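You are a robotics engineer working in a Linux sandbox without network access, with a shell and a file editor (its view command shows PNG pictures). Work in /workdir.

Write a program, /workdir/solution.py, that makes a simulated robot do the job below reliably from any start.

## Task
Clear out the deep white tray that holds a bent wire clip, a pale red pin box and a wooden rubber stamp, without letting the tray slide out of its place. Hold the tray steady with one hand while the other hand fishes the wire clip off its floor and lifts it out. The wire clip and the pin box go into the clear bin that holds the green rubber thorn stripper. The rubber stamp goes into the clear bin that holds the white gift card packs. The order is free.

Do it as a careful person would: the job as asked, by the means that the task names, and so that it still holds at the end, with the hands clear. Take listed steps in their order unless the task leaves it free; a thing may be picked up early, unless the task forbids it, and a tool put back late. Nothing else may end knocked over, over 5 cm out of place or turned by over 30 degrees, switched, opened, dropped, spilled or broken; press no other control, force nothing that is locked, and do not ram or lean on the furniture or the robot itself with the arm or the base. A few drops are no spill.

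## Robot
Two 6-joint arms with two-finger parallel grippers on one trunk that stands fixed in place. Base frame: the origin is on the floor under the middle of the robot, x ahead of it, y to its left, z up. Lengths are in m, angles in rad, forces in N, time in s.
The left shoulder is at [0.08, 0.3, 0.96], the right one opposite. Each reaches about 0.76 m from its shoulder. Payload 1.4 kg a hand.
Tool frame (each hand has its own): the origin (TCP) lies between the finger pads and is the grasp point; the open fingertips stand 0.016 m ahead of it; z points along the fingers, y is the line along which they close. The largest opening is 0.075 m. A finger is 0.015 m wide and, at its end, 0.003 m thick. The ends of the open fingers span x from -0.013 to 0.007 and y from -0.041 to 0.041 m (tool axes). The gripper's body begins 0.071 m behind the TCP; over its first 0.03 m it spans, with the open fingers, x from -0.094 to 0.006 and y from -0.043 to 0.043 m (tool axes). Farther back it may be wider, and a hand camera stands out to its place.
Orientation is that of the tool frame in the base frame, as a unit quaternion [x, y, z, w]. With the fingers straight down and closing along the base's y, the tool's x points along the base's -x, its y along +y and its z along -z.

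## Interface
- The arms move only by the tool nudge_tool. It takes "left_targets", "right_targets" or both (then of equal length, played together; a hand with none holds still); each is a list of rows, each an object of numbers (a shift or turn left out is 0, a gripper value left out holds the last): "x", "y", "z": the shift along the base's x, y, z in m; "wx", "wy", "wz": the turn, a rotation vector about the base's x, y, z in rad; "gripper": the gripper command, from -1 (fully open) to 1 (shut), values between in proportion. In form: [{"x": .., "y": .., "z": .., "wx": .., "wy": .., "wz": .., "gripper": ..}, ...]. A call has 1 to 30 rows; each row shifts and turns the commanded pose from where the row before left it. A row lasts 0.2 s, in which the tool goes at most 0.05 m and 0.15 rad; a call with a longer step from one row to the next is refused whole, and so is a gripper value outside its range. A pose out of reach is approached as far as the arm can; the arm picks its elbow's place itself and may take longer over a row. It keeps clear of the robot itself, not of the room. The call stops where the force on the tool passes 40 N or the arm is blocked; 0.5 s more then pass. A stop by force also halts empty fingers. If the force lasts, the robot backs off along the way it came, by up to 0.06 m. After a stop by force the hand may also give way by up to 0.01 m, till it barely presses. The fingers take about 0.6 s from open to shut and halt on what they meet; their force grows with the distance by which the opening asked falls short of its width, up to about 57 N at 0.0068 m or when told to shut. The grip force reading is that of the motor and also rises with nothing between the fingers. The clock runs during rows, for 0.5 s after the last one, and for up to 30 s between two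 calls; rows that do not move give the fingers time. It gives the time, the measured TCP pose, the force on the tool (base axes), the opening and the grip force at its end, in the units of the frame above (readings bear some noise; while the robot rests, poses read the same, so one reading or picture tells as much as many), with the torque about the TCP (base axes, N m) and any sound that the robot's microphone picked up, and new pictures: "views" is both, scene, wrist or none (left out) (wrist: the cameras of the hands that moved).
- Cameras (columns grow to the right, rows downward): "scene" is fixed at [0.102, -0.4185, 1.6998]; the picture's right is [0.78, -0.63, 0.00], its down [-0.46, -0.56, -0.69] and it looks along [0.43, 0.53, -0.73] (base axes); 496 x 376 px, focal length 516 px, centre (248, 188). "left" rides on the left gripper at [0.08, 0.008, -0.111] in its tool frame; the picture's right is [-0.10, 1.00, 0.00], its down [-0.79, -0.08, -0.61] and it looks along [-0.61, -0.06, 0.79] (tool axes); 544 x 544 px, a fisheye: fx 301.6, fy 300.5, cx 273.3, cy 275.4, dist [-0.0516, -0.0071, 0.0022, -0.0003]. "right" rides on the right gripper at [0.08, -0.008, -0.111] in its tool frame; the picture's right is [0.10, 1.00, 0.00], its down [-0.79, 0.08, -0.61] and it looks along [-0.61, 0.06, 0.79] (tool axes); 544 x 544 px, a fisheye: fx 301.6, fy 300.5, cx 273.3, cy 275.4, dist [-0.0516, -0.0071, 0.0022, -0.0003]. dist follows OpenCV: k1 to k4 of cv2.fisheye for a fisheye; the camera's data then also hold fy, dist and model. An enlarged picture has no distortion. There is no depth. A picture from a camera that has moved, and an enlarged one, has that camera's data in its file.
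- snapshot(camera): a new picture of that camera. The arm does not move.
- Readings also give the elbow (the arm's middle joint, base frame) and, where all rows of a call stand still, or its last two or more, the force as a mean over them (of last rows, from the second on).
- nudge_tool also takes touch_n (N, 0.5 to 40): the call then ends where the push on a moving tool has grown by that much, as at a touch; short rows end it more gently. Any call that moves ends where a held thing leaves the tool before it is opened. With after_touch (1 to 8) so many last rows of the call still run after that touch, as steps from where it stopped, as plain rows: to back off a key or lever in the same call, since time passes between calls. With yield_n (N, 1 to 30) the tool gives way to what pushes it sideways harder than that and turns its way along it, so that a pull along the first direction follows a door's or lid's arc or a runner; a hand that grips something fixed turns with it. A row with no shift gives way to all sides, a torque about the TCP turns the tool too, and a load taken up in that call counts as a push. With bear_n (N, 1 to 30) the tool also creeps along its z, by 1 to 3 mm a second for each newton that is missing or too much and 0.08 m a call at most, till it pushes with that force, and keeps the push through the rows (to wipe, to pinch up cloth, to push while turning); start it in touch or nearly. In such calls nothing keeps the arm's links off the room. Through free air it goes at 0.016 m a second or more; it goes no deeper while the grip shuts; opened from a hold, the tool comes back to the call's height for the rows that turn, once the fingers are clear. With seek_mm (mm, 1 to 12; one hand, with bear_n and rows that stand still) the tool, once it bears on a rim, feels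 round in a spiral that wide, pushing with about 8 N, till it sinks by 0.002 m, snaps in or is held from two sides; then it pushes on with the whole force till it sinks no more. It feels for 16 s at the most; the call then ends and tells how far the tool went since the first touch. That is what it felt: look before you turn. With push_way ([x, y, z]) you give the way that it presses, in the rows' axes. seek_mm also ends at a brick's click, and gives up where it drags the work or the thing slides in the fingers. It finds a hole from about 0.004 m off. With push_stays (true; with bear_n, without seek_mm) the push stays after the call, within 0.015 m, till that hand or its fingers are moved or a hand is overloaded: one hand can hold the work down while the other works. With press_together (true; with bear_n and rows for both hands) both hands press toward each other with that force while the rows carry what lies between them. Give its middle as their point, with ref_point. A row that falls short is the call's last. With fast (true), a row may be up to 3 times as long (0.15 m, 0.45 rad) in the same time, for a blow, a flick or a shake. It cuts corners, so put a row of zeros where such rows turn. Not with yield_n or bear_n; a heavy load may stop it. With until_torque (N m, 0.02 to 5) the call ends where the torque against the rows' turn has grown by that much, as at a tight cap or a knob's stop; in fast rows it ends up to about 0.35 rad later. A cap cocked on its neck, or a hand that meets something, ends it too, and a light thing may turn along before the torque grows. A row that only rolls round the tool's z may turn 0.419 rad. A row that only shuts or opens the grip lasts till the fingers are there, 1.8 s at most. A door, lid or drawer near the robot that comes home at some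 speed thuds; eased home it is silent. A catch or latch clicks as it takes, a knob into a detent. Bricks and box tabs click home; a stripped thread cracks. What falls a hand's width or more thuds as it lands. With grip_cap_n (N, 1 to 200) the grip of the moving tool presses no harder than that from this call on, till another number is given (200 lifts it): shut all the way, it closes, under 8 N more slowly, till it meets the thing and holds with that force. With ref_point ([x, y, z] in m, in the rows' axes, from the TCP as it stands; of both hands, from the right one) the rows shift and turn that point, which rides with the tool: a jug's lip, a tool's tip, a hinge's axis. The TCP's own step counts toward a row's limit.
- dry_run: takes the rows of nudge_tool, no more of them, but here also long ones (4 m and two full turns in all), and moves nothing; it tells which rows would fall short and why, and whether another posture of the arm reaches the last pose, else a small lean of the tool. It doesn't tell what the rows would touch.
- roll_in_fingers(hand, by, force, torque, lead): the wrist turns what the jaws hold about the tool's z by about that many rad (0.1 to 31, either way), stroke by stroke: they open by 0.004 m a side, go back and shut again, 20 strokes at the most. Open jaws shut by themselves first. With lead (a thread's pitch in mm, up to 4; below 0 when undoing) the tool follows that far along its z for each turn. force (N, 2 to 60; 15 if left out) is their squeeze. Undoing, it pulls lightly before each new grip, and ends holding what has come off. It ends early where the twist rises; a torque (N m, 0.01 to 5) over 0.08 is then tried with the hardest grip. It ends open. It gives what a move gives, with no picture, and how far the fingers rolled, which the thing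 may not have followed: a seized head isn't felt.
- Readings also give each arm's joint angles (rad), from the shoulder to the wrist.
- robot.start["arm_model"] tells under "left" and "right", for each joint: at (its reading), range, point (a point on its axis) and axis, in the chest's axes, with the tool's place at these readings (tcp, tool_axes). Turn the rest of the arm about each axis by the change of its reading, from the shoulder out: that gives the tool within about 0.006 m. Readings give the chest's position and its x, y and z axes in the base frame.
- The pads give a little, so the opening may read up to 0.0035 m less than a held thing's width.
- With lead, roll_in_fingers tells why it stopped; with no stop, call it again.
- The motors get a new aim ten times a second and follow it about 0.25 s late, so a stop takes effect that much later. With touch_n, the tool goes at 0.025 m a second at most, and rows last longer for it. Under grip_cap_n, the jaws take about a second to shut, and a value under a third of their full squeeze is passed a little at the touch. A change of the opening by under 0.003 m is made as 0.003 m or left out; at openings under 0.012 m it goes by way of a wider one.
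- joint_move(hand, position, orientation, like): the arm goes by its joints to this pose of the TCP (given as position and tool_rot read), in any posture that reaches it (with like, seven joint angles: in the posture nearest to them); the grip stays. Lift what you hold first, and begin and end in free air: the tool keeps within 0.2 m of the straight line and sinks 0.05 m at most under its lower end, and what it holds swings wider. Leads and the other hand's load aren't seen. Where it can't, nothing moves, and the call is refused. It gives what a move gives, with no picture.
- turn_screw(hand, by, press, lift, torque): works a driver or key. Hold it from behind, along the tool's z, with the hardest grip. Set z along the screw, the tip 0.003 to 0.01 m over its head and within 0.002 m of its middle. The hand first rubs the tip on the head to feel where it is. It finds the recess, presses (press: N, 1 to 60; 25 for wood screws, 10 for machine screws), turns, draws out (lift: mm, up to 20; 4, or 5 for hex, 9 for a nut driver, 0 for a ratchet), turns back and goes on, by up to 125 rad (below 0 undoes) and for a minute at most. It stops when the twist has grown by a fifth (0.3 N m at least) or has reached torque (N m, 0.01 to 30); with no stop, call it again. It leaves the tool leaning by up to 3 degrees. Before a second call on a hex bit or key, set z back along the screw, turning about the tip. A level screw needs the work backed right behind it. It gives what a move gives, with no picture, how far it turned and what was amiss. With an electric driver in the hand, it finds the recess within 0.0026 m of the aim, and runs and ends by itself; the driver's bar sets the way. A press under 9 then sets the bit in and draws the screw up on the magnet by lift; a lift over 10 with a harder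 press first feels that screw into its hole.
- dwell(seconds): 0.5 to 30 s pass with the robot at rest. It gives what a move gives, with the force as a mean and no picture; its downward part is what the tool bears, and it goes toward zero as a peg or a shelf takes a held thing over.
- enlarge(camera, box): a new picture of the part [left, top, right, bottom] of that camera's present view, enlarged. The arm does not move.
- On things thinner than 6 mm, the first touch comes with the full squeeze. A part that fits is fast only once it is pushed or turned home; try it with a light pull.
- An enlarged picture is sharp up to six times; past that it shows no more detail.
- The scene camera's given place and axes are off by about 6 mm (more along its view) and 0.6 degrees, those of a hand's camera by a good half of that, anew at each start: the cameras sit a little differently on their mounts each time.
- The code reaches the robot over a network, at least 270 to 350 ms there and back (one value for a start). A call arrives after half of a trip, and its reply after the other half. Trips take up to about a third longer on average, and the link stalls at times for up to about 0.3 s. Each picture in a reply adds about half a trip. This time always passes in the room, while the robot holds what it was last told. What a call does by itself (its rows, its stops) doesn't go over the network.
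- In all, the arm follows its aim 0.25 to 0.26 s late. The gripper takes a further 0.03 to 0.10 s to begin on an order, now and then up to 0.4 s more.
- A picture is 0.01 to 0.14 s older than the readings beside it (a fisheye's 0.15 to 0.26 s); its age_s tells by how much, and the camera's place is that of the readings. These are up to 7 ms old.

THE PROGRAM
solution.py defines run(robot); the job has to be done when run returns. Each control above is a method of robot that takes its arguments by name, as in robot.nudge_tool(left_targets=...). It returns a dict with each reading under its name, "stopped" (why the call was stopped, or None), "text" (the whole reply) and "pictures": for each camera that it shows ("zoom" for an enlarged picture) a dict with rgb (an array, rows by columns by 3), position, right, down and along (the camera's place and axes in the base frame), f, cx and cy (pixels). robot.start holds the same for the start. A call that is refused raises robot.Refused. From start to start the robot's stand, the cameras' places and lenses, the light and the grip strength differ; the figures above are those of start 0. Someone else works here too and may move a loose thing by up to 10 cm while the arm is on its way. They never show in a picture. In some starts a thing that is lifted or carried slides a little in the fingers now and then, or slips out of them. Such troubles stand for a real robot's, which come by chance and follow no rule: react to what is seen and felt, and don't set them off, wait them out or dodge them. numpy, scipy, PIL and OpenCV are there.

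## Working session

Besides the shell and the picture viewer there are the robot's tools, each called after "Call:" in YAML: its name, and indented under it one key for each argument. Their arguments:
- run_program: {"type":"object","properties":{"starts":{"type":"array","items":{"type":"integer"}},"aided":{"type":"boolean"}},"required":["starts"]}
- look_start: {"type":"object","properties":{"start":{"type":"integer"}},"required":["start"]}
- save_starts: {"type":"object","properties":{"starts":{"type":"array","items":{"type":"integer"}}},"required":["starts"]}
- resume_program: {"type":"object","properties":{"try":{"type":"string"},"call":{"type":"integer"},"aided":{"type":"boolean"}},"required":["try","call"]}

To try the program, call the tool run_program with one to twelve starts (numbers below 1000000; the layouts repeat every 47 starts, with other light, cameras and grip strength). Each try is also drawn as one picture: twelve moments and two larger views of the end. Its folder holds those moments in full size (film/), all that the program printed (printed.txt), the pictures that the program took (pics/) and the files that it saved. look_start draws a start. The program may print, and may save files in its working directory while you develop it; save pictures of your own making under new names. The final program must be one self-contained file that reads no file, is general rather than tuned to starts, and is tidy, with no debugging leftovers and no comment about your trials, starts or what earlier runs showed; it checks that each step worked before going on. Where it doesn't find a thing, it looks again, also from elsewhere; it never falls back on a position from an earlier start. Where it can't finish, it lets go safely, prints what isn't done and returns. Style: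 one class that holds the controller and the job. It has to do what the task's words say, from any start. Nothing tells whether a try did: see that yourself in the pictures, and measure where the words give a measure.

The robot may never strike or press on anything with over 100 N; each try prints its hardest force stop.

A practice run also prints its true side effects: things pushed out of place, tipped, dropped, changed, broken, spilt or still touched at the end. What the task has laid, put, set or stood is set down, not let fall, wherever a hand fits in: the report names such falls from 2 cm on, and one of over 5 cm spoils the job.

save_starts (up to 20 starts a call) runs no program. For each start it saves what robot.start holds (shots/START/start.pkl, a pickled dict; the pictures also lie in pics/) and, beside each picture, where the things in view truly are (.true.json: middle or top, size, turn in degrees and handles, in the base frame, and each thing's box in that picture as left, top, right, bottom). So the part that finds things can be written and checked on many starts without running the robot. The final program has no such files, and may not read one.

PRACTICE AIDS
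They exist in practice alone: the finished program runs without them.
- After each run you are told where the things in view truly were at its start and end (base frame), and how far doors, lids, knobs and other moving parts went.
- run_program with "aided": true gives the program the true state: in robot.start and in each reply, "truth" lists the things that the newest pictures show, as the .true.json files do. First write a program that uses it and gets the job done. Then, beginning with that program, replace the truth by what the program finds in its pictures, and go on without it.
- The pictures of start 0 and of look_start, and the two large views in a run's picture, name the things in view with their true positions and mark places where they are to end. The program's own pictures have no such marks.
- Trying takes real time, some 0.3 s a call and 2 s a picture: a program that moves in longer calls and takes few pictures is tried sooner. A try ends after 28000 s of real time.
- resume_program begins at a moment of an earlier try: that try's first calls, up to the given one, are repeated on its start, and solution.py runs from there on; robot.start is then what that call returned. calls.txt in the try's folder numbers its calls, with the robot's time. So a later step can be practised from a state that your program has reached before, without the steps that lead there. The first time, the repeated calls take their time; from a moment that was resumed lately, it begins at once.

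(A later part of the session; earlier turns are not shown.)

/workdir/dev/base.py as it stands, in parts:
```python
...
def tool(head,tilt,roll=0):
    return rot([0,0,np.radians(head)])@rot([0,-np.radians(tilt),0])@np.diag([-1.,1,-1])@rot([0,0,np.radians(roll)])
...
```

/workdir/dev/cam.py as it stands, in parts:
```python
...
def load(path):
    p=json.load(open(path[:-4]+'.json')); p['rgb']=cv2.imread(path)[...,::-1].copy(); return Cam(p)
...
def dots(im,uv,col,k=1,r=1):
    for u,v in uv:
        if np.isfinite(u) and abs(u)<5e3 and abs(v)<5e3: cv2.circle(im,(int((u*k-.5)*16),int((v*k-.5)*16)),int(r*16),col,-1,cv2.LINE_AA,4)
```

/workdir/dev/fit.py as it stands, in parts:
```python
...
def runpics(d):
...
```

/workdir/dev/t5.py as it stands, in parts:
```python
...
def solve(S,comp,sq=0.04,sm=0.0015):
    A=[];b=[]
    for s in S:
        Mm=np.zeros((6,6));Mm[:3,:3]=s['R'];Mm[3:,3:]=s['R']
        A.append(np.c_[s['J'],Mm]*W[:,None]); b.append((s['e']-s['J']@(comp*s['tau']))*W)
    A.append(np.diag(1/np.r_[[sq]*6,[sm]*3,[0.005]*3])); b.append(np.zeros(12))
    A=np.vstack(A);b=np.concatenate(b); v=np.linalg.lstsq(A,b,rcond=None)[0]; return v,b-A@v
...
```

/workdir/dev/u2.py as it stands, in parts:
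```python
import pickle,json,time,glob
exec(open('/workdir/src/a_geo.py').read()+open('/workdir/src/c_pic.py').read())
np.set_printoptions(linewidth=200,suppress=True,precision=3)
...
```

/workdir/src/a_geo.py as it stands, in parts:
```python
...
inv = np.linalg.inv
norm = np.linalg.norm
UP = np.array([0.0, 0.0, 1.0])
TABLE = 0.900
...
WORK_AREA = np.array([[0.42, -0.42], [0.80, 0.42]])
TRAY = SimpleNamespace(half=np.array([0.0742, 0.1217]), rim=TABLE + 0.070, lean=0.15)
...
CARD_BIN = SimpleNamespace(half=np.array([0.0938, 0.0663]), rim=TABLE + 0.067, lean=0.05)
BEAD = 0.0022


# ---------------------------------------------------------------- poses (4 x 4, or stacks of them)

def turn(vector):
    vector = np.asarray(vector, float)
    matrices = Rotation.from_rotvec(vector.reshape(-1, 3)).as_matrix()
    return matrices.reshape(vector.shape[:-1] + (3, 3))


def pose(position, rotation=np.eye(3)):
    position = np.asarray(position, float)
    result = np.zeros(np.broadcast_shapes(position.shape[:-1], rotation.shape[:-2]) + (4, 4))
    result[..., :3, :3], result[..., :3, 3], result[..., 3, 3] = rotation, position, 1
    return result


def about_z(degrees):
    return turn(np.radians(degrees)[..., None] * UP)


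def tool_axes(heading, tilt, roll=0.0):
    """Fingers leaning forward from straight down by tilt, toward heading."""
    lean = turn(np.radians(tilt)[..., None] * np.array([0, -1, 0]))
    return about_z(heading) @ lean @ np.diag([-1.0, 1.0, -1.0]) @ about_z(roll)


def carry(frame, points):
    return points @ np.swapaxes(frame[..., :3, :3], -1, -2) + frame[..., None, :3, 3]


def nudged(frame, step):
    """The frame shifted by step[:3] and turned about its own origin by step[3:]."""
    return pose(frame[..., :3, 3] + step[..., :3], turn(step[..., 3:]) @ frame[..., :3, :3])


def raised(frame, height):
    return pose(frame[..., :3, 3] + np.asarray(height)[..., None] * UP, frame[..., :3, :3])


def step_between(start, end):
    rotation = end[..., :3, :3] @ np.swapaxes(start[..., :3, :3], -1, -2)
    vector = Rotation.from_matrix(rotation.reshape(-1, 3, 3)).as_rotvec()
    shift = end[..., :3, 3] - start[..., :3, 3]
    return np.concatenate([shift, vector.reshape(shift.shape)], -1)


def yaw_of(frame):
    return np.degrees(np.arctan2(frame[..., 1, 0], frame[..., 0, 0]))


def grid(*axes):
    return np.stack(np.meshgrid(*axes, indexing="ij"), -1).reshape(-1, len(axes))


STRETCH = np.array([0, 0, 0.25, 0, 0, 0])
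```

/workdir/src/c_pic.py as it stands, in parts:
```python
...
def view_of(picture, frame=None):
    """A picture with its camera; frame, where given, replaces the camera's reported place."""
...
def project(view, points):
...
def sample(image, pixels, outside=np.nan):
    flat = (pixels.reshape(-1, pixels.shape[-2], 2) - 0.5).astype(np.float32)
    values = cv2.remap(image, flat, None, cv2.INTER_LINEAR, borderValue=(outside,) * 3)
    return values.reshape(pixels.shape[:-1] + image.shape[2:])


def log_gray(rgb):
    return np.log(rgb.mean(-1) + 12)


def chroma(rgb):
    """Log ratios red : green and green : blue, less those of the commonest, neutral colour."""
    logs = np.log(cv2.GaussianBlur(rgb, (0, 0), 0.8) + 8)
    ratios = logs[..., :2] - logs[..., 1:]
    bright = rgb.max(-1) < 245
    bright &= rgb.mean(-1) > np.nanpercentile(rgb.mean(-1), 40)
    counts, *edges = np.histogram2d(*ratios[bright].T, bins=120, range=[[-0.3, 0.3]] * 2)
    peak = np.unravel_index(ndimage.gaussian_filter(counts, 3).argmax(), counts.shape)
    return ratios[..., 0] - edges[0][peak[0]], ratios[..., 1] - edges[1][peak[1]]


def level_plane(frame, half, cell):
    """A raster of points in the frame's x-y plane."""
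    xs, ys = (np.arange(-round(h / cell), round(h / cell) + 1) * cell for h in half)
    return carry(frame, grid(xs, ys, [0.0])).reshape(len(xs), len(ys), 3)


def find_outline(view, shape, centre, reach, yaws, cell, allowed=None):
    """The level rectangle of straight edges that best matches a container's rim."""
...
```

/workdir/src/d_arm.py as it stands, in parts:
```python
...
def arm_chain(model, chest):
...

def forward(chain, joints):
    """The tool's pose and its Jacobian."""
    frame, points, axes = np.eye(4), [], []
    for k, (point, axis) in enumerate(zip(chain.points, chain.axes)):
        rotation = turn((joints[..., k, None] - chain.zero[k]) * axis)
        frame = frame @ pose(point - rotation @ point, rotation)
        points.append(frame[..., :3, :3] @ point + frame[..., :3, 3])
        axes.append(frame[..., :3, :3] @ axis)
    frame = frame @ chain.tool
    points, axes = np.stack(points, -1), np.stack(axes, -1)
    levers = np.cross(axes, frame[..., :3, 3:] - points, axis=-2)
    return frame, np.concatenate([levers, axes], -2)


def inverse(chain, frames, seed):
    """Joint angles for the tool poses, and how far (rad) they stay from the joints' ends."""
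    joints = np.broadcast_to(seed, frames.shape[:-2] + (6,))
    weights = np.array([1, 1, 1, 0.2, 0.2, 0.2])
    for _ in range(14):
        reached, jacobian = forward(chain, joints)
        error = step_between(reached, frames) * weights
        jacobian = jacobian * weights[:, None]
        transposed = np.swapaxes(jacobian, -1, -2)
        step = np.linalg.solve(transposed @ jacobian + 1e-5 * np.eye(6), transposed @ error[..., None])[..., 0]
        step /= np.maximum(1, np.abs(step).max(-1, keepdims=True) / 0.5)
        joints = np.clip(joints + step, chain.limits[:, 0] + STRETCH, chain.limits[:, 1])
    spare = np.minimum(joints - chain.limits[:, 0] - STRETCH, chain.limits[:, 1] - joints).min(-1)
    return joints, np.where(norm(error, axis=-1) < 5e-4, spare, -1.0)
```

```bash
cd /workdir && python3 - <<'E'
s=open('src/a_geo.py').read()
s=s.replace("STRETCH = np.array([0, 0, 0.25, 0, 0, 0])\n","")
s=s.replace("BEAD = 0.0022\n","""BEAD = 0.0022

FULL_OPENING = 0.075
STRETCH = np.array([0, 0, 0.25, 0, 0, 0])  # the elbow stays this far from straight
# A finger from its tip back: tool z, tool x of its sloping edge, thickness.  Its other edge is straight.
FINGER = np.array([[0.016, -0.0080, 0.0025], [0.0087, -0.0105, 0.0026], [0.0027, -0.0161, 0.0037],
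                   [-0.0033, -0.0204, 0.0047], [-0.0113, -0.0256, 0.0062], [-0.0193, -0.0310, 0.0090],
                   [-0.0273, -0.0362, 0.0124], [-0.0353, -0.0419, 0.0157], [-0.0433, -0.0475, 0.0191],
                   [-0.0513, -0.0562, 0.0223], [-0.0600, -0.0700, 0.0250], [-0.0710, -0.0800, 0.0250]])
FINGER_EDGE = 0.0064
""")
s+='''def resample(line, spacing):
    lengths = np.r_[0, np.cumsum(norm(np.diff(line, axis=0), axis=1))]
    stops = np.linspace(0, lengths[-1], int(lengths[-1] / spacing) + 2)
    return np.column_stack([np.interp(stops, lengths, column) for column in line.T])


'''
open('src/a_geo.py','w').write(s)
s=open('src/c_pic.py').read()
a=s.index('def chroma');b=s.index('def level_plane')
s=s[:a]+'''def chroma(rgb):
    """The log ratios red : green and green : blue."""
    logs = np.log(cv2.GaussianBlur(rgb, (0, 0), 0.8) + 8)
    return logs[..., :2] - logs[..., 1:]


def colour_cast(view):
    """The commonest chroma on the table, whose top is neutral."""
    spots = project(view, grid(np.arange(0.48, 0.85, 0.004), np.arange(-0.45, 0.45, 0.004), [TABLE]))
    light = sample(view.rgb.max(-1), spots)
    ratios = sample(chroma(view.rgb), spots)[(light > 90) & (light < 250)]
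    counts, *edges = np.histogram2d(*ratios.T, bins=121, range=[[-0.3025, 0.3025]] * 2)
    peak = np.unravel_index(ndimage.gaussian_filter(counts, 3).argmax(), counts.shape)
    return edges[0][list(peak)] + 0.0025


'''+s[b:]
s+='''def rim_points():
    """Points along the middle of the tray's rolled rim, in the tray's frame."""
    angles = np.radians(grid([0, 90, 180, 270], np.linspace(1, 89, 10)).sum(1))
    outward = np.column_stack([np.cos(angles), np.sin(angles)])
    corners = np.sign(outward) * (TRAY.half - 0.017) + 0.017 * outward
    return resample(np.pad(np.vstack([corners, corners[:1]]), [(0, 0), (0, 1)]), 0.005)[:-1]


def rim_evidence(view, gray, tray, span):
    """How much each rim point's surroundings look like a bright bead, by sideways offset (px)."""
    points = carry(tray, rim_points())
    tangents = np.roll(points, -1, 0) - np.roll(points, 1, 0)
    tangents /= norm(tangents, axis=1, keepdims=True)
    pixels = project(view, points)
    along = project(view, points + 0.001 * tangents) - pixels
    scale = norm(along, axis=1, keepdims=True)
    along /= scale
    side = np.cross(tangents, points - view.frame[:3, 3])
    side *= BEAD * np.sign((side * np.cross(tangents, UP)).sum(1, keepdims=True)) / norm(side, axis=1, keepdims=True)
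    across = along[:, ::-1] * [-1, 1]
    radius = ((project(view, points + side) - pixels) * across).sum(1, keepdims=True)
    across, radius = across * np.sign(radius), np.abs(radius)
    offsets = np.arange(-span, span + 0.01, 0.5)
    probe = (np.clip(0.35 * radius, 1.0, 2.5) * across)[:, None]
    table = 0
    for sign, weight in ((-1, 1.0), (1, 0.6)):
        edge = pixels[:, None] + across[:, None] * (offsets + sign * radius)[..., None]
        spots = [edge + (shift * np.clip(scale, 1, 3) * along)[:, None] for shift in (-1.2, 0, 1.2)]
        rise = sign * np.nan_to_num(np.mean([sample(gray, s - probe) - sample(gray, s + probe) for s in spots], 0))
        table = table + weight * np.where(rise > 0, 1, 0.5) * rise / (np.abs(rise) + 0.1)
    moved = project(view, carry(nudged(tray, 1e-4 * np.eye(6)), rim_points()))
    return table, ((moved - pixels) * across).sum(-1).T / 1e-4


def fit_rim(view, tray, covariance, rng):
    """The step from the tray's expected pose to the one that the picture shows."""
    gray, precision = log_gray(view.rgb), inv(covariance)

    def evidence(table, offsets):
        columns = np.clip(2 * offsets + table.shape[1] // 2, 0, table.shape[1] - 1.001)
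        whole, rows = columns.astype(int), np.arange(len(table))
        return table[rows, whole] + (table[rows, whole + 1] - table[rows, whole]) * (columns - whole)

    def climb(origin, steps, span, blurs):
        table, jacobian = rim_evidence(view, gray, nudged(tray, origin), span)
        for blur in blurs:
            soft = ndimage.gaussian_filter1d(ndimage.maximum_filter1d(table, int(2 * blur) | 1, 1), blur, 1)
            spread = np.linalg.cholesky(inv(jacobian.T @ jacobian / len(table) / (0.45 * blur) ** 2 + 4 * precision))
            for shrink in (1.0, 0.7, 0.5):
                trials = steps[:, None] + shrink * rng.normal(size=(len(steps), 30 if len(steps) < 99 else 1, 6)) @ spread.T
                trials[:, 0] = steps
                scores = 100 * evidence(soft, (trials - origin) @ jacobian.T).mean(-1)
                scores -= 0.5 * (trials @ precision * trials).sum(-1)
                order = np.argsort(-scores.max(1))[:40]
                steps, scores = trials[order, scores.argmax(1)[order]], scores.max(1)[order]
        seen = evidence(table, (steps[0] - origin) @ jacobian.T) > 0.6
        return SimpleNamespace(steps=steps, step=steps[0], score=scores[0], jacobian=jacobian, seen=seen)

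    guesses = 0.9 * rng.multivariate_normal(np.zeros(6), covariance, 8000)
    rough = climb(np.zeros(6), guesses, 80, (6, 5, 3, 2))
    starts = [np.zeros(6)]
    for step in rough.steps:
        if all(np.sqrt(np.mean((rough.jacobian @ (step - other)) ** 2)) > 3 for other in starts):
            starts.append(step)
    fits = []
    for step in starts[:5]:
        step = climb(step, np.tile(step, (4, 1)), 16, (5, 3, 2)).step
        fits.append(climb(step, np.tile(step, (4, 1)), 8, (2, 1, 0.5, 0.25)))
    return max(fits, key=lambda fit: fit.score)


def fit_fingers(views):
    """The shift of the open fingers from where these views, given in the tool's frame, expect them."""
    z, sloping, thickness = FINGER[1:10].T
    points, outward = [], []
    for sign in (-1, 1):
        inner = np.full_like(z, sign * FULL_OPENING / 2)
        points += [np.column_stack([np.full_like(z, FINGER_EDGE), inner + sign * thickness, z]),
                   np.column_stack([sloping, inner, z]), [[FINGER_EDGE, sign * 0.039, 0.0127]] * 2]
        outward += [[[0, sign, 0]] * len(z), [[0, -sign, 0]] * len(z), [UP] * 2]
    points, outward = np.vstack(points), np.vstack(outward)
    shift = np.zeros(3)
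    for cell, probe in ((0.0015, 0.0012), (0.0003, 0.0005)):
        shifts = shift + grid(*[np.arange(-8, 9) * cell] * 3)
        scores = -0.5 * (shifts ** 2).sum(1) / 0.01 ** 2
        for view in views:
            gray = cv2.GaussianBlur(log_gray(view.rgb), (0, 0), 0.7)
            outside, inside = (sample(gray, project(view, points + shifts[:, None] + sign * probe * outward))
                               for sign in (1, -1))
            scores += np.tanh(1.2 * np.nan_to_num(outside - inside)).sum(1)
        shift = shifts[scores.argmax()]
    return shift


'''
open('src/c_pic.py','w').write(s)
s=open('src/d_arm.py').read()
s=s.replace('''def forward(chain''','''def corrected(chain, errors):
    """The chain with offsets of its six joints, of its stand and of its tool."""
    pivot = pose([*WORK_AREA.mean(0), TABLE])
    stand = nudged(pivot, errors[6:12]) @ inv(pivot)
    return SimpleNamespace(
        zero=chain.zero - errors[:6], limits=chain.limits, axes=chain.axes @ stand[:3, :3].T,
        points=carry(stand, chain.points), tool=stand @ chain.tool @ nudged(np.eye(4), errors[12:]))


def forward(chain''')
open('src/d_arm.py','w').write(s)
E
cat > dev/u4.py <<'E'
import pickle,json,time,glob,sys
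exec(''.join(open('/workdir/src/'+f).read() for f in('a_geo.py','c_pic.py','d_arm.py')))
sys.path.insert(0,'dev'); from fit import runpics
np.set_printoptions(linewidth=200,suppress=True,precision=1)
def pic(f):
    p=json.load(open(f[:-4]+'.json')); p['rgb']=cv2.imread(f)[...,::-1].copy(); return p
off=pickle.load(open('dev/off.pkl','rb')); MM=pickle.load(open('dev/mount.pkl','rb'))
rng=np.random.default_rng(0)
SIG=np.r_[np.radians([1.2,2.5,2.8,3,1.5,3]),[.009,.009,.009],np.radians([.5,.5,.6]),[.0015]*3,np.radians([.5]*3)]
for d in sorted(glob.glob('runs/005_*')):
    L,pics=runpics(d); st=L[0][1]; y0={t['name']:t for t in st['truth']}['ribbon tray']['centre'][1]
    tray=pose([.54,y0,.97])
    for h in('left','right'):
        ch=arm_chain(st['arm_model'][h],pose(st['chest position'],np.array(st['chest axes']).T))
        T0=pose(st[h+'_position'],Rotation.from_quat(st[h+'_tool_rot']).as_matrix()); p0=pic(d+'/pics/000_%s.png'%h); M=inv(T0)@view_of(p0).frame
        W=[(pic(f),r) for f,tag,r in pics if tag[0]==h and 'zoom' not in f and 'scene' not in f]
        ref=off[d,h]-[-.0006,0,-.0033]-(MM[h][0]-M[:3,3])
        s0=fit_fingers([view_of(p0,M)]); s1=fit_fingers([view_of(p0,M),view_of(W[0][0],M)])
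        M=pose(-s1)@M; x=np.zeros(18);P=np.diag(SIG**2); out=[]; t0=time.time()
        for p,r in W:
            q=np.array(r[h+'_joint angles'])[ch.moving]
            P[:6,:6]+=np.eye(6)*np.radians(.2)**2
            cam=lambda e: forward(corrected(ch,e),q)[0]@M
            C=cam(x); H=np.array([step_between(tray,C@inv(cam(x+1e-5*e))@tray) for e in np.eye(18)]).T/1e-5
            f=fit_rim(view_of(p,C),tray,H@P@H.T,rng); J=f.jacobian[f.seen]
            A=J@H; K=P@A.T@inv(A@P@A.T+np.eye(len(J))*2.**2); x=x+K@J@f.step; P=P-K@A@P
            C2=cam(x); dd=step_between(C@inv(M),C2@inv(M))
            out.append('%3.0f/%3d %4.1f %.1f'%(f.score,f.seen.sum(),norm(dd[:3])*1e3,np.degrees(norm(dd[3:]))))
        print(d[-7:],h[0],(s0-ref)*1e3,(s1-ref)*1e3,*out,'%.2f'%((time.time()-t0)/len(W)),sep='|')
E
python3 dev/u4.py
```

```text
_start0|l|[ 0.1 -0.3  0. ]|[ 0.1 -0.3  0. ]|100/139  5.9 4.1|107/150  2.4 0.1|100/138  1.3 0.3| 94/124  2.8 0.4| 95/136  1.5 0.4|110/146  1.4 0.1| 62/ 90  1.5 0.2|0.13
_start0|r|[ 0.2 -0.1 -0.6]|[ 0.5 -0.1 -1.2]| 87/121  8.0 1.3| 92/132  2.4 0.2| 83/120  2.1 0.1| 78/109  2.0 0.8| 51/ 65  1.5 0.1|0.12
_start1|l|[-0.1  0.  -0. ]|[ 0.2  0.  -0.9]|100/139  7.5 1.0|110/151  5.2 0.4|102/138  1.1 0.2| 97/128  0.5 0.1| 86/126  1.9 0.2|106/142  1.4 0.2| 59/ 86  2.1 0.3|0.10
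_start1|r|[-0.1 -0.2 -0.2]|[-0.1 -0.2  0.1]| 91/122 21.0 4.9| 98/133  1.9 0.9| 85/117  1.5 0.2| 87/124  4.4 0.9| 54/ 67  2.9 0.3|0.11
start11|l|[-0.1 -0.1  1.1]|[-0.1 -0.1  1.1]|104/141  4.5 2.1|111/151  4.4 0.2| 99/129  2.0 0.2| 94/123  0.6 0.1| 89/136  2.2 0.5|111/146  3.4 0.4| 75/101  1.7 0.3|0.11
start11|r|[ 4.2 -0.5 -6.3]|[ 4.2 -0.5 -6.3]| 86/114 10.0 4.6| 99/134  1.9 0.6| 88/122  1.8 0.1| 94/128  2.9 0.6| 50/ 63  2.9 0.4|0.13
start13|l|[ 0.2 -0.2 -0.7]|[ 0.2 -0.2 -0.7]| 98/133  8.2 2.0|107/149  4.4 0.7| 95/127  1.5 0.2| 94/121  0.8 0.1| 87/135  2.2 0.3|107/145  2.7 0.1| 59/ 85  1.8 0.3|0.13
start13|r|[ 0.2  0.  -0.1]|[ 0.2  0.  -0.1]| 88/114  9.9 3.6|105/141  3.8 0.6| 99/131  1.0 0.2| 98/132  2.7 0.9| 53/ 65  0.3 0.1|0.13
start19|l|[ 0.   0.1 -0.4]|[ 0.   0.1 -0.4]|102/140  8.8 2.9|111/150  5.8 0.3|101/139  1.1 0.2| 98/130  1.0 0.0| 87/132  2.1 0.4|110/146  3.0 0.1| 60/ 88  2.0 0.2|0.12
start19|r|[ 0.4  0.2 -0.9]|[ 0.1  0.2 -0. ]| 90/124  5.5 5.9|101/139  2.1 0.6| 89/128  2.4 0.2| 84/115  3.1 0.7| 57/ 71  2.6 0.4|0.12
start20|l|[-0.   0.   0.4]|[-0.   0.   0.4]|102/137  4.6 2.7|110/150  2.2 0.5| 95/123  1.2 0.1| 96/126  0.9 0.1| 82/116  0.7 0.2|111/146  2.7 0.4| 69/ 96  2.3 0.4|0.11
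start20|r|[ 0.4 -0.2 -0.4]|[ 0.4 -0.2 -0.4]| 80/113 16.6 4.2|104/143  6.8 0.7| 97/135  2.3 0.3| 94/128  2.6 0.5| 55/ 68  1.6 0.2|0.13
start21|l|[-0.1  0.2  0.5]|[-0.1  0.2  0.2]|104/140  6.7 2.1|110/150  3.2 0.4|104/140  1.0 0.2| 99/130  0.4 0.1| 96/134  1.0 0.3|112/147  1.4 0.0| 62/ 89  2.7 0.4|0.10
start21|r|[ 0.2  0.1 -0.2]|[ 0.2  0.1 -0.2]| 76/105 25.1 4.3| 87/122  5.6 1.3| 79/109  3.0 0.3| 10/  8  2.7 0.6| 48/ 64  4.9 0.6|0.12
start24|l|[ 1.2  0.1 -5.8]|[ 1.2  0.1 -5.8]| 96/135 22.2 6.8|104/146  3.7 0.4| 96/126  1.7 0.1| 86/111  1.2 0.2| 90/128  1.8 0.4|108/142  1.7 0.2| 58/ 86  1.4 0.1|0.11
start24|r|[ 0.   0.1 -0.2]|[ 0.   0.1 -0.2]| 85/113 10.3 4.1|103/141  6.0 0.6| 94/131  1.0 0.2| 83/129  8.8 2.2| 53/ 67  4.7 0.7|0.11
start26|l|[ 0.1  0.2 -0.8]|[-0.2 -0.1 -0.2]|102/137  8.3 3.4|108/146  0.9 0.4| 92/116  1.0 0.1| 92/120  1.2 0.1| 82/117  1.2 0.1|112/144  1.0 0.1| 65/ 93  3.0 0.4|0.11
start26|r|[0.2 0.2 1.3]|[0.2 0.2 1.3]| 87/119  8.7 2.7|103/141  4.1 0.1| 95/132  1.8 0.2| 85/115  1.9 0.6| 55/ 70  1.8 0.2|0.11
_start4|l|[-0.1 -0.2 -0.1]|[-0.1 -0.2 -0.1]| 96/133 14.4 2.6|105/148  2.6 0.8| 93/128  1.0 0.4| 90/117  1.1 0.1| 78/120  3.1 0.3|110/146  3.6 0.2| 60/ 87  2.1 0.3|0.11
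_start4|r|[ 0.  -0.1  0. ]|[ 0.  -0.1  0. ]| 86/121  3.8 3.8|100/140  1.4 0.4| 91/128  2.1 0.3| 82/114  2.1 0.9| 54/ 69  2.1 0.3|0.11
_start6|l|[-0.3  0.3  1. ]|[0.  0.  0.1]| 99/132 16.8 4.1|106/147  1.9 0.7| 89/114  1.5 0.2| 93/123  1.4 0.1| 78/124  3.8 0.3|107/143  3.5 0.2| 65/ 93  0.9 0.2|0.11
_start6|r|[0.1 0.5 0.2]|[0.1 0.5 0.2]| 92/120  2.4 1.2|102/140  1.8 0.3| 91/128  1.5 0.1| 88/125  2.4 0.6| 56/ 70  2.6 0.3|0.10
_start9|l|[-0.1  0.1  0.4]|[-0.1  0.1  0.1]|105/140  7.0 2.8|113/151  3.0 0.3| 99/132  0.9 0.1| 98/127  0.7 0.2| 87/122  0.9 0.2|109/142  1.2 0.1| 63/ 89  1.6 0.2|0.10
_start9|r|[0.4 0.1 0. ]|[0.4 0.1 0.3]| 85/119 14.6 3.8|103/145  7.6 0.3| 94/134  1.9 0.2| 68/111 12.0 3.2| 54/ 72  7.0 1.0|0.11
```

```bash
cd /workdir && cat > dev/u5.py <<'E'
exec(open('dev/u4.py').read().split('for d in sorted')[0])
from cam import dots
ims=[]
for d,h in(('runs/005_start11','right'),('runs/005_start24','left')):
    L,pics=runpics(d); st=L[0][1]
    T0=pose(st[h+'_position'],Rotation.from_quat(st[h+'_tool_rot']).as_matrix()); p0=pic(d+'/pics/000_%s.png'%h); M=inv(T0)@view_of(p0).frame
    W=[(pic(f),r) for f,tag,r in pics if tag[0]==h and 'zoom' not in f and 'scene' not in f]
    ref=off[d,h]-[-.0006,0,-.0033]-(MM[h][0]-M[:3,3]); s1=fit_fingers([view_of(p0,M),view_of(W[0][0],M)])
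    print(ref*1e3,s1*1e3,(MM[h][0]-M[:3,3])*1e3,[fit_fingers([view_of(w[0],M)])*1e3 for w in W])
    z,sl,t=FINGER[:10].T
    P=np.vstack([np.c_[z*0+FINGER_EDGE,s*(.0375+t),z] for s in(-1,1)]+[np.c_[sl,z*0+s*.0375,z] for s in(-1,1)])
    im=cv2.resize((255*(p0['rgb']/255)**.6).astype(np.uint8),None,fx=2,fy=2,interpolation=cv2.INTER_CUBIC); v=view_of(p0,M)
    dots(im,project(v,P+ref),(255,0,0),2,1.5); dots(im,project(v,P+s1),(0,255,0),2,1.5); ims.append(im[420:800,200:950])
cv2.imwrite('view/m.png',np.hstack(ims)[...,::-1])
E
python3 dev/u5.py
```

```text
[-3.3 -0.4  2.7] [ 0.9 -0.9 -3.6] [ 0.4 -0.4 -0.1] [array([ 0.9, -0.9, -3.6]), array([ 0.9, -0.6, -3.9]), array([ 1.2, -0.9, -4.8]), array([ 0.9, -0.9, -3.3]), array([ 0.9, -0.9, -3.6])]
[0.  2.  4.3] [ 1.2  2.1 -1.5] [0.3 0.3 0.3] [array([ 1.2,  2.1, -1.5]), array([ 1.2,  2.1, -1.5]), array([ 1.5,  2.1, -2.1]), array([ -2.1, -14.4,   0.9]), array([ 1.2,  2.1, -1.5]), array([ 1.2,  2.1, -1.5]), array([ 1.2,  2.1, -1.5])]
```

View /workdir/view/m.png

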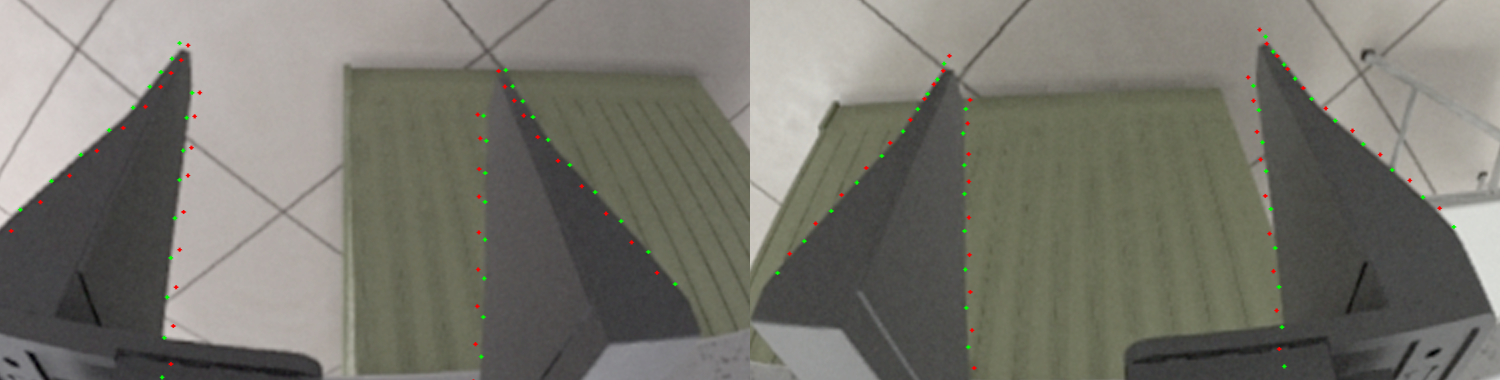

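```bash
cd /workdir && cat > src/f_job.py <<'E'
# ---------------------------------------------------------------- the controller and the job

class Unfinished(Exception):
    """A step that could not be done."""


class TrayJob:
    # Spread of the errors of an arm: its joints, its stand (shift, turn), its tool (shift, turn).
    ARM_ERRORS = np.r_[np.radians([1.2, 2.5, 2.8, 3.0, 1.5, 3.0]), [0.009] * 3, np.radians([0.5] * 3),
                       [0.0015] * 3, np.radians([0.5] * 3)]
    TRAY_ERRORS = np.r_[0.005, 0.005, 0.012, np.radians([0.6, 0.6, 1.5])]

    def __init__(self, robot):
        self.robot, self.state = robot, robot.start
        self.rng = np.random.default_rng(0)
        self.left, self.right = self.new_hand("left", 1), self.new_hand("right", -1)
        self.scene = view_of(robot.start["pictures"]["scene"])
        self.scene.cast = colour_cast(self.scene)
        self.tray, self.tool_bin, self.card_bin = (SimpleNamespace(**vars(s)) for s in (TRAY, TOOL_BIN, CARD_BIN))

    def new_hand(self, side, sign):
        start = self.robot.start
        chain = arm_chain(start["arm_model"][side], pose(start["chest position"], np.transpose(start["chest axes"])))
        tool = pose(start[side + "_position"], Rotation.from_quat(start[side + "_tool_rot"]).as_matrix())
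        hand = SimpleNamespace(
            side=side, sign=sign, chain=chain, model=chain, errors=np.zeros(18), cast=None,
            covariance=np.diag(self.ARM_ERRORS ** 2), mount=inv(tool) @ view_of(start["pictures"][side]).frame)
        hand.aim = self.joints(hand)
        return hand

    # ------------------------------------------------------------ moving

    def joints(self, hand):
        return np.array(self.state[hand.side + "_joint angles"])[hand.chain.moving]

    def where(self, hand):
        return forward(hand.model, self.joints(hand))[0]

    def width(self, hand):
        return self.state[hand.side + "_grip_width"]

    def send(self, hand, aims, opening=None, **options):
        """Plays these joint aims as rows.  False if the arm was stopped on the way."""
        frames = forward(hand.chain, np.vstack([hand.aim, aims]))[0]
        rows = [dict(zip(("x", "y", "z", "wx", "wy", "wz"), map(float, step)))
                for step in step_between(frames[:-1], frames[1:])]
        if opening is not None:
            rows[0]["gripper"] = float(1 - 2 * opening / FULL_OPENING)
        self.state = self.robot.nudge_tool(**{hand.side + "_targets": rows}, **options)
        stopped = self.state["stopped"] or any("out of reach" in key for key in self.state)
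        hand.aim = self.joints(hand) if stopped else aims[-1]
        return not stopped

    def move(self, hand, *goals, pace=0.03, opening=None):
        """Straight lines through the goals, which are true poses of the tool."""
        path = [forward(hand.model, hand.aim)[0]]
        for goal in goals:
            step = step_between(path[-1], goal)
            count = int(max(norm(step[:3]) / pace, norm(step[3:]) / min(0.12, 5 * pace))) + 1
            path.extend(nudged(path[-1], np.linspace(0, step, count + 1)[1:]))
        aims = inverse(hand.model, np.array(path[1:]), hand.aim)[0]
        return all(self.send(hand, aims[k:k + 30], opening) for k in range(0, len(aims), 30))

    def settle(self, hand, goal, tolerance=0.0015):
        """Leads the soft arm by what it still lacks of the goal."""
        wanted = inverse(hand.model, goal, hand.aim)[0]
        for _ in range(4):
            error = step_between(self.where(hand), goal)
            if norm(error[:3]) < tolerance and norm(error[3:]) < 12 * tolerance:
                return True
            lead = np.clip(hand.aim - self.joints(hand), -0.035, 0.035)
            self.send(hand, (wanted + lead)[None])
        return False

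    def grip(self, hand, opening, force=None):
        options = {} if force is None else {"grip_cap_n": force}
        self.send(hand, hand.aim[None], opening, **options)
        return self.width(hand)

    def park(self, hand):
        here = self.where(hand)
        rest = pose([0.35, 0.3 * hand.sign, TABLE + 0.16], tool_axes(0.0, 45.0))
        self.move(hand, rest, pace=0.045, opening=FULL_OPENING)

    # ------------------------------------------------------------ looking

    def zoom(self, point, radius):
        """The scene camera's enlarged picture of a place."""
        height, width = self.scene.rgb.shape[:2]
        half = max(radius * self.scene.focal[0] / norm(point - self.scene.frame[:3, 3]) / height, 1 / 12)
        half = min(half, 0.5) * np.array([width, height])
        middle = np.clip(project(self.scene, point), half, [width, height] - half)
        box = [int(round(value)) for value in (*(middle - half), *(middle + half))]
        view = view_of(self.robot.enlarge(camera="scene", box=box)["pictures"]["zoom"], self.scene.frame)
        view.cast = self.scene.cast
        return view

    def look(self, hand):
        """A picture from the hand; the tray's rim in it corrects the model of the arm."""
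        self.send(hand, hand.aim[None], views="wrist")
        picture = self.state["pictures"][hand.side]
        if hand.cast is None:
            pictures = (self.robot.start["pictures"][hand.side], picture)
            hand.mount = pose(-fit_fingers([view_of(p, hand.mount) for p in pictures])) @ hand.mount
        view = view_of(picture, self.where(hand) @ hand.mount)
        tray = self.tray.frame
        cameras = [forward(corrected(hand.chain, hand.errors + change), self.joints(hand))[0] @ hand.mount
                   for change in 1e-5 * np.eye(18)]
        effect = step_between(tray, view.frame @ inv(cameras) @ tray).T / 1e-5
        hand.covariance[:6, :6] += np.radians(0.25) ** 2 * np.eye(6)
        fit = fit_rim(view, tray, effect @ hand.covariance @ effect.T, self.rng)
        view.anchored = fit.score > 40
        self.lastfit = fit
        if view.anchored:
            rows = fit.jacobian[fit.seen] @ effect
            gain = hand.covariance @ rows.T @ inv(rows @ hand.covariance @ rows.T + 4 * np.eye(len(rows)))
            hand.errors = hand.errors + gain @ fit.jacobian[fit.seen] @ fit.step
            hand.covariance = hand.covariance - gain @ rows @ hand.covariance
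            hand.model = corrected(hand.chain, hand.errors)
            view.frame = self.where(hand) @ hand.mount
        if hand.cast is None:
            hand.cast = colour_cast(view)
        view.cast = hand.cast
        return view

    def find_containers(self):
        whole = self.scene
        yaws = np.arange(-90, 90, 3.0)
        centre = np.array([0.56, 0.02])
        found = find_outline(whole, self.tray, centre, 0.12, yaws, 0.002)
        view = self.zoom(found.frame[:3, 3], 0.15)
        fit = fit_rim(view, found.frame, np.diag(self.TRAY_ERRORS ** 2), self.rng)
        seen = nudged(found.frame, fit.step)
        self.tray.frame = pose([*seen[:2, 3], self.tray.rim], about_z(yaw_of(seen)))
        self.scene.frame = self.tray.frame @ inv(seen) @ self.scene.frame
        for b, dy in ((self.tool_bin, 0.215), (self.card_bin, -0.205)):
            c = self.tray.frame[:3, 3] + [0.02, dy, 0]
            view = self.zoom(c, 0.14)
            b.frame = find_outline(view, b, c[:2], 0.02, np.arange(-3, 3.1, 0.5), 0.001).frame


E
cat > dev/tail_exp1.py <<'E'
import pickle
np.set_printoptions(linewidth=200,suppress=True,precision=1)
class Dbg(TrayJob):
    def __init__(s,robot):
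        s.log=[];s.views=[];super().__init__(robot)
    def send(s,hand,aims,opening=None,**o):
        a0=hand.aim;q0=s.joints(hand);r=super().send(hand,aims,opening,**o)
        s.log.append(dict(h=hand.side,a0=a0,q0=q0,aims=aims,q=s.joints(hand),T=s.where(hand),r={k:v for k,v in s.state.items() if k!='pictures'},o=o,op=opening))
        if not r: print('STOP',s.state['text'][:300])
        return r
    def look(s,hand):
        p=s.where(hand);v=super().look(hand);d=step_between(p,s.where(hand))
        print(' look',hand.side,'sc %.0f'%s.lastfit.score,d[:3]*1e3,np.degrees(d[3:]))
        s.views.append((hand.side,len(s.log),{**vars(v),'rgb':np.nan_to_num(v.rgb).astype(np.uint8)},s.where(hand)));return v
    def zoom(s,p,r):
        v=super().zoom(p,r); s.views.append(('scene',len(s.log),{**vars(v),'rgb':v.rgb.astype(np.uint8)},None));return v
    def rep(s,tag,hand,goal):
        e=step_between(goal,s.where(hand)); r=s.state
        print(tag,'t%.0f'%r['time_s'],'n',len(s.log),'err',e[:3]*1e3,np.degrees(e[3:]),'F',r[hand.side+'_ft_force'],'w',r[hand.side+'_grip_width'],r[hand.side+'_grasp_force'],[l for l in r['text'].split('\n') if not l.startswith(('left_','right_','chest','time_s')) and 'allow a turn' not in l and l] or '')
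    def at(s,hand,p,head,tilt,roll=0.,auto=True):
        t=tilt+np.arange(0,30,1.); F=pose(p,tool_axes(head+0*t,t,roll)); sp=inverse(hand.model,F,hand.aim)[1]
        k=np.argmax(sp>0.08)
        if k: print('  tilt',tilt,'->',t[k])
        return F[k]
    def go(s,tag,hand,*G,settle=True,**k):
        s.move(hand,*G,**k)
        if settle: e=step_between(G[-1],s.where(hand)); print('   first',e[:3]*1e3,end=' '); s.settle(hand,G[-1])
        if settle: s.rep(tag,hand,G[-1])
    def save(s): pickle.dump(dict(log=s.log,views=s.views,tray=s.tray.frame,tool=s.tool_bin.frame,card=s.card_bin.frame,scene=s.scene.frame,err={h.side:h.errors for h in(s.left,s.right)}),open('log.pkl','wb'))
def run(robot):
    j=Dbg(robot);L,R=j.left,j.right
    j.park(L);j.park(R);j.find_containers()
    c=j.tray.frame[:3,3]*[1,1,0];cb=j.card_bin.frame[:3,3]*[1,1,0];tb=j.tool_bin.frame[:3,3]*[1,1,0]
    print(c*1e3,(cb-c)*1e3,(tb-c)*1e3,yaw_of(j.tray.frame))
    j.move(R,j.at(R,c+[-.04,-.10,1.11],25,50,-90));j.look(R)
    j.move(R,j.at(R,cb+[.02,.065,1.14],0,52,-110));j.look(R)
    up=j.at(R,c+[-.005,-.075,1.03],20,36);j.move(R,up,opening=.055);j.look(R);j.settle(R,up)
    g=j.at(R,c+[0,-.075,.966],20,38);j.go('stamp',R,g,pace=.015);j.look(R);j.settle(R,g);j.rep('stamp',R,g)
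    j.grip(R,0,25);j.rep('grip',R,g)
    tl=np.degrees(np.arccos(-g[2,2]))
    up=j.at(R,c+[0.01,-.075,1.055],20,tl);j.go('lift',R,up,pace=.015);j.look(R)
    up=j.at(R,cb+[.05,0,1.055],75,tl);j.go('carry',R,up,pace=.02);j.look(R);j.zoom(cb+[0,0,.96],.14)
    g=j.at(R,cb+[.05,0,.966],75,tl);j.go('down',R,g,pace=.012);j.look(R)
    j.grip(R,.055);j.rep('open',R,g);j.move(R,up,pace=.02);j.park(R);j.zoom(cb+[0,0,.96],.14)
    j.move(L,j.at(L,c+[-.04,.10,1.11],-25,50,90));j.look(L)
    j.move(L,j.at(L,tb+[.02,-.075,1.14],0,52,110));j.look(L)
    up=j.at(L,c+[-.005,-.015,1.02],0,40);j.move(L,up,opening=.066);j.look(L);j.settle(L,up)
    g=j.at(L,c+[0,-.015,.928],0,38);j.go('box',L,g,pace=.015);j.look(L);j.settle(L,g);j.rep('box',L,g)
    j.grip(L,0,15);j.rep('grip',L,g)
    tl=np.degrees(np.arccos(-g[2,2]))
    up=j.at(L,c+[0,-.015,1.025],0,tl);j.go('lift',L,up,pace=.015);j.look(L)
    up=j.at(L,tb+[-.022,-.018,1.025],0,tl);j.go('carry',L,up,pace=.02);j.look(L)
    g=j.at(L,tb+[-.022,-.018,.933],0,tl);j.go('down',L,g,pace=.012);j.look(L)
    j.grip(L,.052);j.rep('open',L,g);j.move(L,up,pace=.02)
    # hold
    up=j.at(R,c+[-.073,-.07,1.03],90,30);j.move(R,up,opening=.035);j.look(R);j.settle(R,up)
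    g=j.at(R,c+[-.0735,-.07,.964],90,30);g=pose(g[:3,3],turn([0,-.14,0])@g[:3,:3]);j.go('hold',R,g,pace=.015);j.look(R);j.settle(R,g);j.rep('hold',R,g)
    j.grip(R,0,10);j.rep('pinch',R,g);j.look(R)
    P=c+[-.016,.080,0]
    up=j.at(L,P+[0,0,.99],-38,30);j.move(L,j.at(L,P+[0,0,1.02],-38,30),up,opening=.03);j.look(L);j.settle(L,up)
    g=j.at(L,P+[0,0,.924],-38,28);j.go('clip',L,g,pace=.015);j.look(L);j.settle(L,g);j.rep('clip',L,g)
    for k in range(4):
        g2=raised(g,-.003*(k+1));j.go('touch',L,g2,pace=.01,settle=False);j.rep('touch',L,g2)
    g=raised(j.where(L),0.001);j.go('clip',L,g,pace=.01);j.look(L)
    j.grip(L,0,20);j.rep('grip',L,g);j.look(L)
    tl=np.degrees(np.arccos(-g[2,2]))
    up=j.at(L,P+[0,0,1.03],-38,tl);j.go('lift',L,up,pace=.015);j.look(L);j.zoom(P+[0,0,1.0],.12)
    up=j.at(L,tb+[-.03,.045,1.03],-38,tl);j.go('carry',L,up,pace=.02);j.look(L)
    j.grip(R,.035);j.move(R,j.at(R,c+[-.078,-.07,1.04],90,30),pace=.02);j.park(R)
    j.zoom(c+[0,0,.95],.15)
    j.save()
E
cat > dev/build.sh <<'E'
#!/bin/bash
cd /workdir; cat src/[a-y]_*.py > main.py
if [ -n "$1" ]; then cat main.py dev/$1 > solution.py; else cat src/z_*.py >> main.py; cp main.py solution.py; fi
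python3 -m pyflakes solution.py 2>/dev/null | head; python3 -c "import ast;ast.parse(open('solution.py').read())"; wc -l solution.py
E
chmod +x dev/build.sh; dev/build.sh tail_exp1.py
```

```text
540 solution.py
```

Call:
run_program:
  starts: [2]

```text
start 2: the program crashed; ended at 39 s after 26 calls; force stops 0; side effects: rubber stamp is still touched; picture: runs/006_start2/film.png
truly, at the start (base frame, m): rubber stamp middle [0.54, -0.055, 0.943], turned 0.0 degrees; card bin middle [0.56, -0.185, 0.934], turned 90.0 degrees; ribbon tray middle [0.54, 0.02, 0.936], turned 90.0 degrees; bent wire clip middle [0.547, 0.075, 0.913], turned 90.0 degrees; tool bin middle [0.56, 0.235, 0.934], turned 90.0 degrees; pin box middle [0.54, 0.005, 0.924], turned 0.0 degrees; lace roll middle [0.488, 0.275, 0.921], turned 89.0 degrees; gold ring middle [0.527, -0.229, 0.909], turned 130.0 degrees; gold ring middle [0.529, -0.229, 0.912], turned -150.0 degrees; gold ring middle [0.528, -0.215, 0.915], turned -90.0 degrees; gold ring middle [0.529, -0.206, 0.912], turned -130.0 degrees; ring tub middle [0.54, -0.217, 0.926], turned 90.0 degrees; thorn stripper middle [0.549, 0.236, 0.906], turned 89.0 degrees; gold ring middle [0.552, -0.22, 0.915], turned -110.0 degrees; gold ring middle [0.551, -0.206, 0.912], turned -170.0 degrees; gift card pack middle [0.54, -0.178, 0.942], turned 90.0 degrees
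truly, at the end (base frame, m): rubber stamp middle [0.551, -0.055, 1.034], turned 0.0 degrees; card bin middle [0.56, -0.185, 0.934], turned 90.0 degrees; ribbon tray middle [0.54, 0.02, 0.936], turned 90.0 degrees; bent wire clip middle [0.547, 0.075, 0.913], turned 90.0 degrees; tool bin middle [0.56, 0.235, 0.934], turned 90.0 degrees; pin box middle [0.54, 0.005, 0.924], turned 0.0 degrees; gift card pack middle [0.54, -0.161, 0.947], turned 90.0 degrees; gift card pack middle [0.54, -0.178, 0.942], turned 90.0 degrees; lace roll middle [0.488, 0.275, 0.921], turned 89.0 degrees; gold ring middle [0.551, -0.206, 0.912], turned -170.0 degrees; gold ring middle [0.529, -0.206, 0.912], turned -130.0 degrees; gold ring middle [0.553, -0.206, 0.909], turned 110.0 degrees; ring tub middle [0.54, -0.217, 0.926], turned 90.0 degrees; gold ring middle [0.527, -0.206, 0.909], turned 150.0 degrees; gold ring middle [0.528, -0.215, 0.915], turned -90.0 degrees; gold ring middle [0.552, -0.22, 0.915], turned -110.0 degrees
[537.9  20.8   0. ] [  21. -204.    0.] [ 21. 215.   0.] -0.10706991776531907
 look right sc 103 [-3.7 -2.7 -1. ] [ 0.9  0.6 -1.8]
 look right sc 72 [-0.6  3.5 -0.5] [ 0.  -0.   0.4]
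 look right sc 104 [-0.9  0.3 -3.3] [-0.5 -0.  -0.5]
   first [-1.5  0.5 -6.7] stamp t27 n 14 err [-0.4  0.3  0.6] [ 0.1 -0.2 -0. ] F [7.5, 4.4, 1.5] w 0.0549 0.0 
 look right sc 90 [ 0.1 -0.5 -0.4] [-0.   0.1 -0. ]
stamp t28 n 15 err [-0.3 -0.2  0.1] [ 0.  -0.2 -0.1] F [2.8, 1.9, -0.7] w 0.0549 0.0 
grip t31 n 16 err [-0.3 -0.4  0.1] [-0.1 -0.2  0.1] F [5.0, 3.2, -0.6] w 0.0266 21.4 
  tilt 38.00000000000001 -> 40.00000000000001
   first [-3.2 -0.2  1.6] lift t37 n 21 err [ 0.7 -0.6  3.6] [ 0.2 -0.4  0.1] F [7.5, 4.3, 3.3] w 0.0266 21.9 
 look right sc 99 [-0.4  0.9 -0.8] [-0.1  0.1 -0. ]
Traceback (most recent call last):
  File "solution.py", line 511, in run
    up=j.at(R,cb+[.05,0,1.055],75,tl);j.go('carry',R,up,pace=.02);j.look(R);j.zoom(cb+[0,0,.96],.14)
                                      ~~~~^^^^^^^^^^^^^^^^^^^^^^^
  File "solution.py", line 495, in go
    s.move(hand,*G,**k)
    ~~~~~~^^^^^^^^^^^^^
  File "solution.py", line 390, in move
    return all(self.send(hand, aims[k:k + 30], opening) for k in range(0, len(aims), 30))
  File "solution.py", line 390, in <genexpr>
    return all(self.send(hand, aims[k:k + 30], opening) for k in range(0, len(aims), 30))
               ~~~~~~~~~^^^^^^^^^^^^^^^^^^^^^^^^^^^^^^^
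  File "solution.py", line 476, in send
    a0=hand.aim;q0=s.joints(hand);r=super().send(hand,aims,opening,**o)
                                    ~~~~~~~~~~~~^^^^^^^^^^^^^^^^^^^^^^^
  File "solution.py", line 377, in send
    self.state = self.robot.nudge_tool(**{hand.side + "_targets": rows}, **options)
                 ~~~~~~~~~~~~~~~~~~~~~^^^^^^^^^^^^^^^^^^^^^^^^^^^^^^^^^^^^^^^^^^^^^
Refused: row 3 steps farther than a row can; nothing moved
```

```bash
cd /workdir && cat > dev/u6.py <<'E'
import pickle
exec(''.join(open('/workdir/src/'+f).read() for f in('a_geo.py','c_pic.py','d_arm.py')))
np.set_printoptions(linewidth=200,suppress=True,precision=0)
d=pickle.load(open('shots/1/start.pkl','rb'))
heads=np.arange(-90,121,15.);print(heads)
for name,h,x,dy,zs in(('stamp','right',.54,-.075,(.966,1.055)),('cardbin','right',.608,-.205,(.966,1.055)),('cardbin','right',.59,-.205,(.966,1.055))):
    ch=arm_chain(d['arm_model'][h],pose(d['chest position'],np.array(d['chest axes']).T))
    for y0 in(-.03,.07):
        for z in zs:
            t=np.arange(10,85,1.);G=grid(heads,t);sp=inverse(ch,pose([x,y0+dy,z],tool_axes(G[:,0],G[:,1])),ch.zero)[1].reshape(len(heads),-1)>0.08
            print(name,x,y0,z,np.where(sp.any(1),t[sp.argmax(1)],-1))
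E
python3 dev/u6.py
```

```text
[-90. -75. -60. -45. -30. -15.   0.  15.  30.  45.  60.  75.  90. 105. 120.]
stamp 0.54 -0.03 0.966 [-1. -1. -1. 42. 29. 24. 22. 22. 22. 23. 25. 29. 44. -1. -1.]
stamp 0.54 -0.03 1.055 [-1. -1. -1. 69. 47. 39. 35. 34. 34. 36. 39. 48. 71. -1. -1.]
stamp 0.54 0.07 0.966 [-1. -1. -1. -1. 55. 41. 35. 32. 31. 32. 34. 39. 50. -1. -1.]
stamp 0.54 0.07 1.055 [-1. -1. -1. -1. 71. 55. 47. 44. 42. 43. 46. 53. 67. -1. -1.]
cardbin 0.608 -0.03 0.966 [-1. -1. 59. 40. 33. 30. 29. 29. 30. 34. 41. 63. -1. -1. -1.]
cardbin 0.608 -0.03 1.055 [-1. -1. 77. 56. 47. 42. 40. 40. 42. 47. 58. 81. -1. -1. -1.]
cardbin 0.608 0.07 0.966 [-1. -1. -1. 59. 43. 37. 34. 33. 34. 36. 41. 54. -1. -1. -1.]
cardbin 0.608 0.07 1.055 [-1. -1. -1. 73. 57. 49. 45. 44. 45. 48. 55. 69. -1. -1. -1.]
cardbin 0.59 -0.03 0.966 [-1. -1. 50. 34. 29. 26. 25. 25. 26. 29. 35. 52. -1. -1. -1.]
cardbin 0.59 -0.03 1.055 [-1. -1. 73. 52. 43. 39. 37. 37. 39. 43. 52. 76. -1. -1. -1.]
cardbin 0.59 0.07 0.966 [-1. -1. -1. 52. 38. 33. 30. 30. 30. 32. 36. 46. -1. -1. -1.]
cardbin 0.59 0.07 1.055 [-1. -1. -1. 70. 53. 46. 42. 41. 41. 44. 50. 63. -1. -1. -1.]
```

```bash
cd /workdir && python3 - <<'E'
s=open('src/d_arm.py').read()
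s=s.replace('''        step = np.linalg.solve(transposed @ jacobian + 1e-5 * np.eye(6), transposed @ error[..., None])[..., 0]
        step /= np.maximum(1, np.abs(step).max(-1, keepdims=True) / 0.5)
''','''        damping = (1e-5 + 0.5 * (error ** 2).sum(-1))[..., None, None] * np.eye(6)
        step = np.linalg.solve(transposed @ jacobian + damping, transposed @ error[..., None])[..., 0]
''')
open('src/d_arm.py','w').write(s)
s=open('src/f_job.py').read()
a=s.index("        rows = [dict(zip");b=s.index("    def move")
s=s[:a]+'''        rows = []
        for step in step_between(frames[:-1], frames[1:]):
            count = int(max(norm(step[:3]) / 0.049, norm(step[3:]) / 0.149)) + 1
            rows += [dict(zip(("x", "y", "z", "wx", "wy", "wz"), (step / count).tolist())) for _ in range(count)]
        if opening is not None:
            rows[0]["gripper"] = float(1 - 2 * opening / FULL_OPENING)
        for first in range(0, len(rows), 30):
            self.state = self.robot.nudge_tool(**{hand.side + "_targets": rows[first:first + 30]}, **options)
            if self.state["stopped"] or any("out of reach" in key for key in self.state):
                hand.aim = self.joints(hand)
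                return False
        hand.aim = aims[-1]
        return True

'''+s[b:]
s=s.replace('''        aims = inverse(hand.model, np.array(path[1:]), hand.aim)[0]
        return all(self.send(hand, aims[k:k + 30], opening) for k in range(0, len(aims), 30))
''','''        return self.send(hand, inverse(hand.model, np.array(path[1:]), hand.aim)[0], opening)
''')
open('src/f_job.py','w').write(s)
s=open('dev/tail_exp1.py').read()
s=s.replace("def run(robot):\n    j=Dbg(robot);","def run(robot):\n    j=Dbg(robot)\n    try: job(j)\n    finally: j.save()\ndef job(j):\n    ")
s=s.replace(",20,36)",",55,36)").replace(",20,38)",",55,38)").replace(",20,tl)",",55,tl)").replace(",75,tl)",",-10,tl)")
s=s.replace("if k: print('  tilt',tilt,'->',t[k])","if k or sp[0]<=0.08: print('  tilt %.0f -> %.0f'%(tilt,t[k]),'%.2f'%sp[k])")
open('dev/tail_exp1.py','w').write(s)
E
python3 dev/u6.py | head -4; dev/build.sh tail_exp1.py
```

```text
[-90. -75. -60. -45. -30. -15.   0.  15.  30.  45.  60.  75.  90. 105. 120.]
stamp 0.54 -0.03 0.966 [-1. -1. -1. 42. 29. 24. 22. 22. 22. 23. 25. 29. 44. -1. -1.]
stamp 0.54 -0.03 1.055 [-1. -1. -1. 69. 47. 39. 35. 34. 34. 36. 39. 48. 71. -1. -1.]
stamp 0.54 0.07 0.966 [-1. -1. -1. -1. 55. 41. 35. 32. 31. 32. 34. 39. 50. -1. -1.]
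548 solution.py
```

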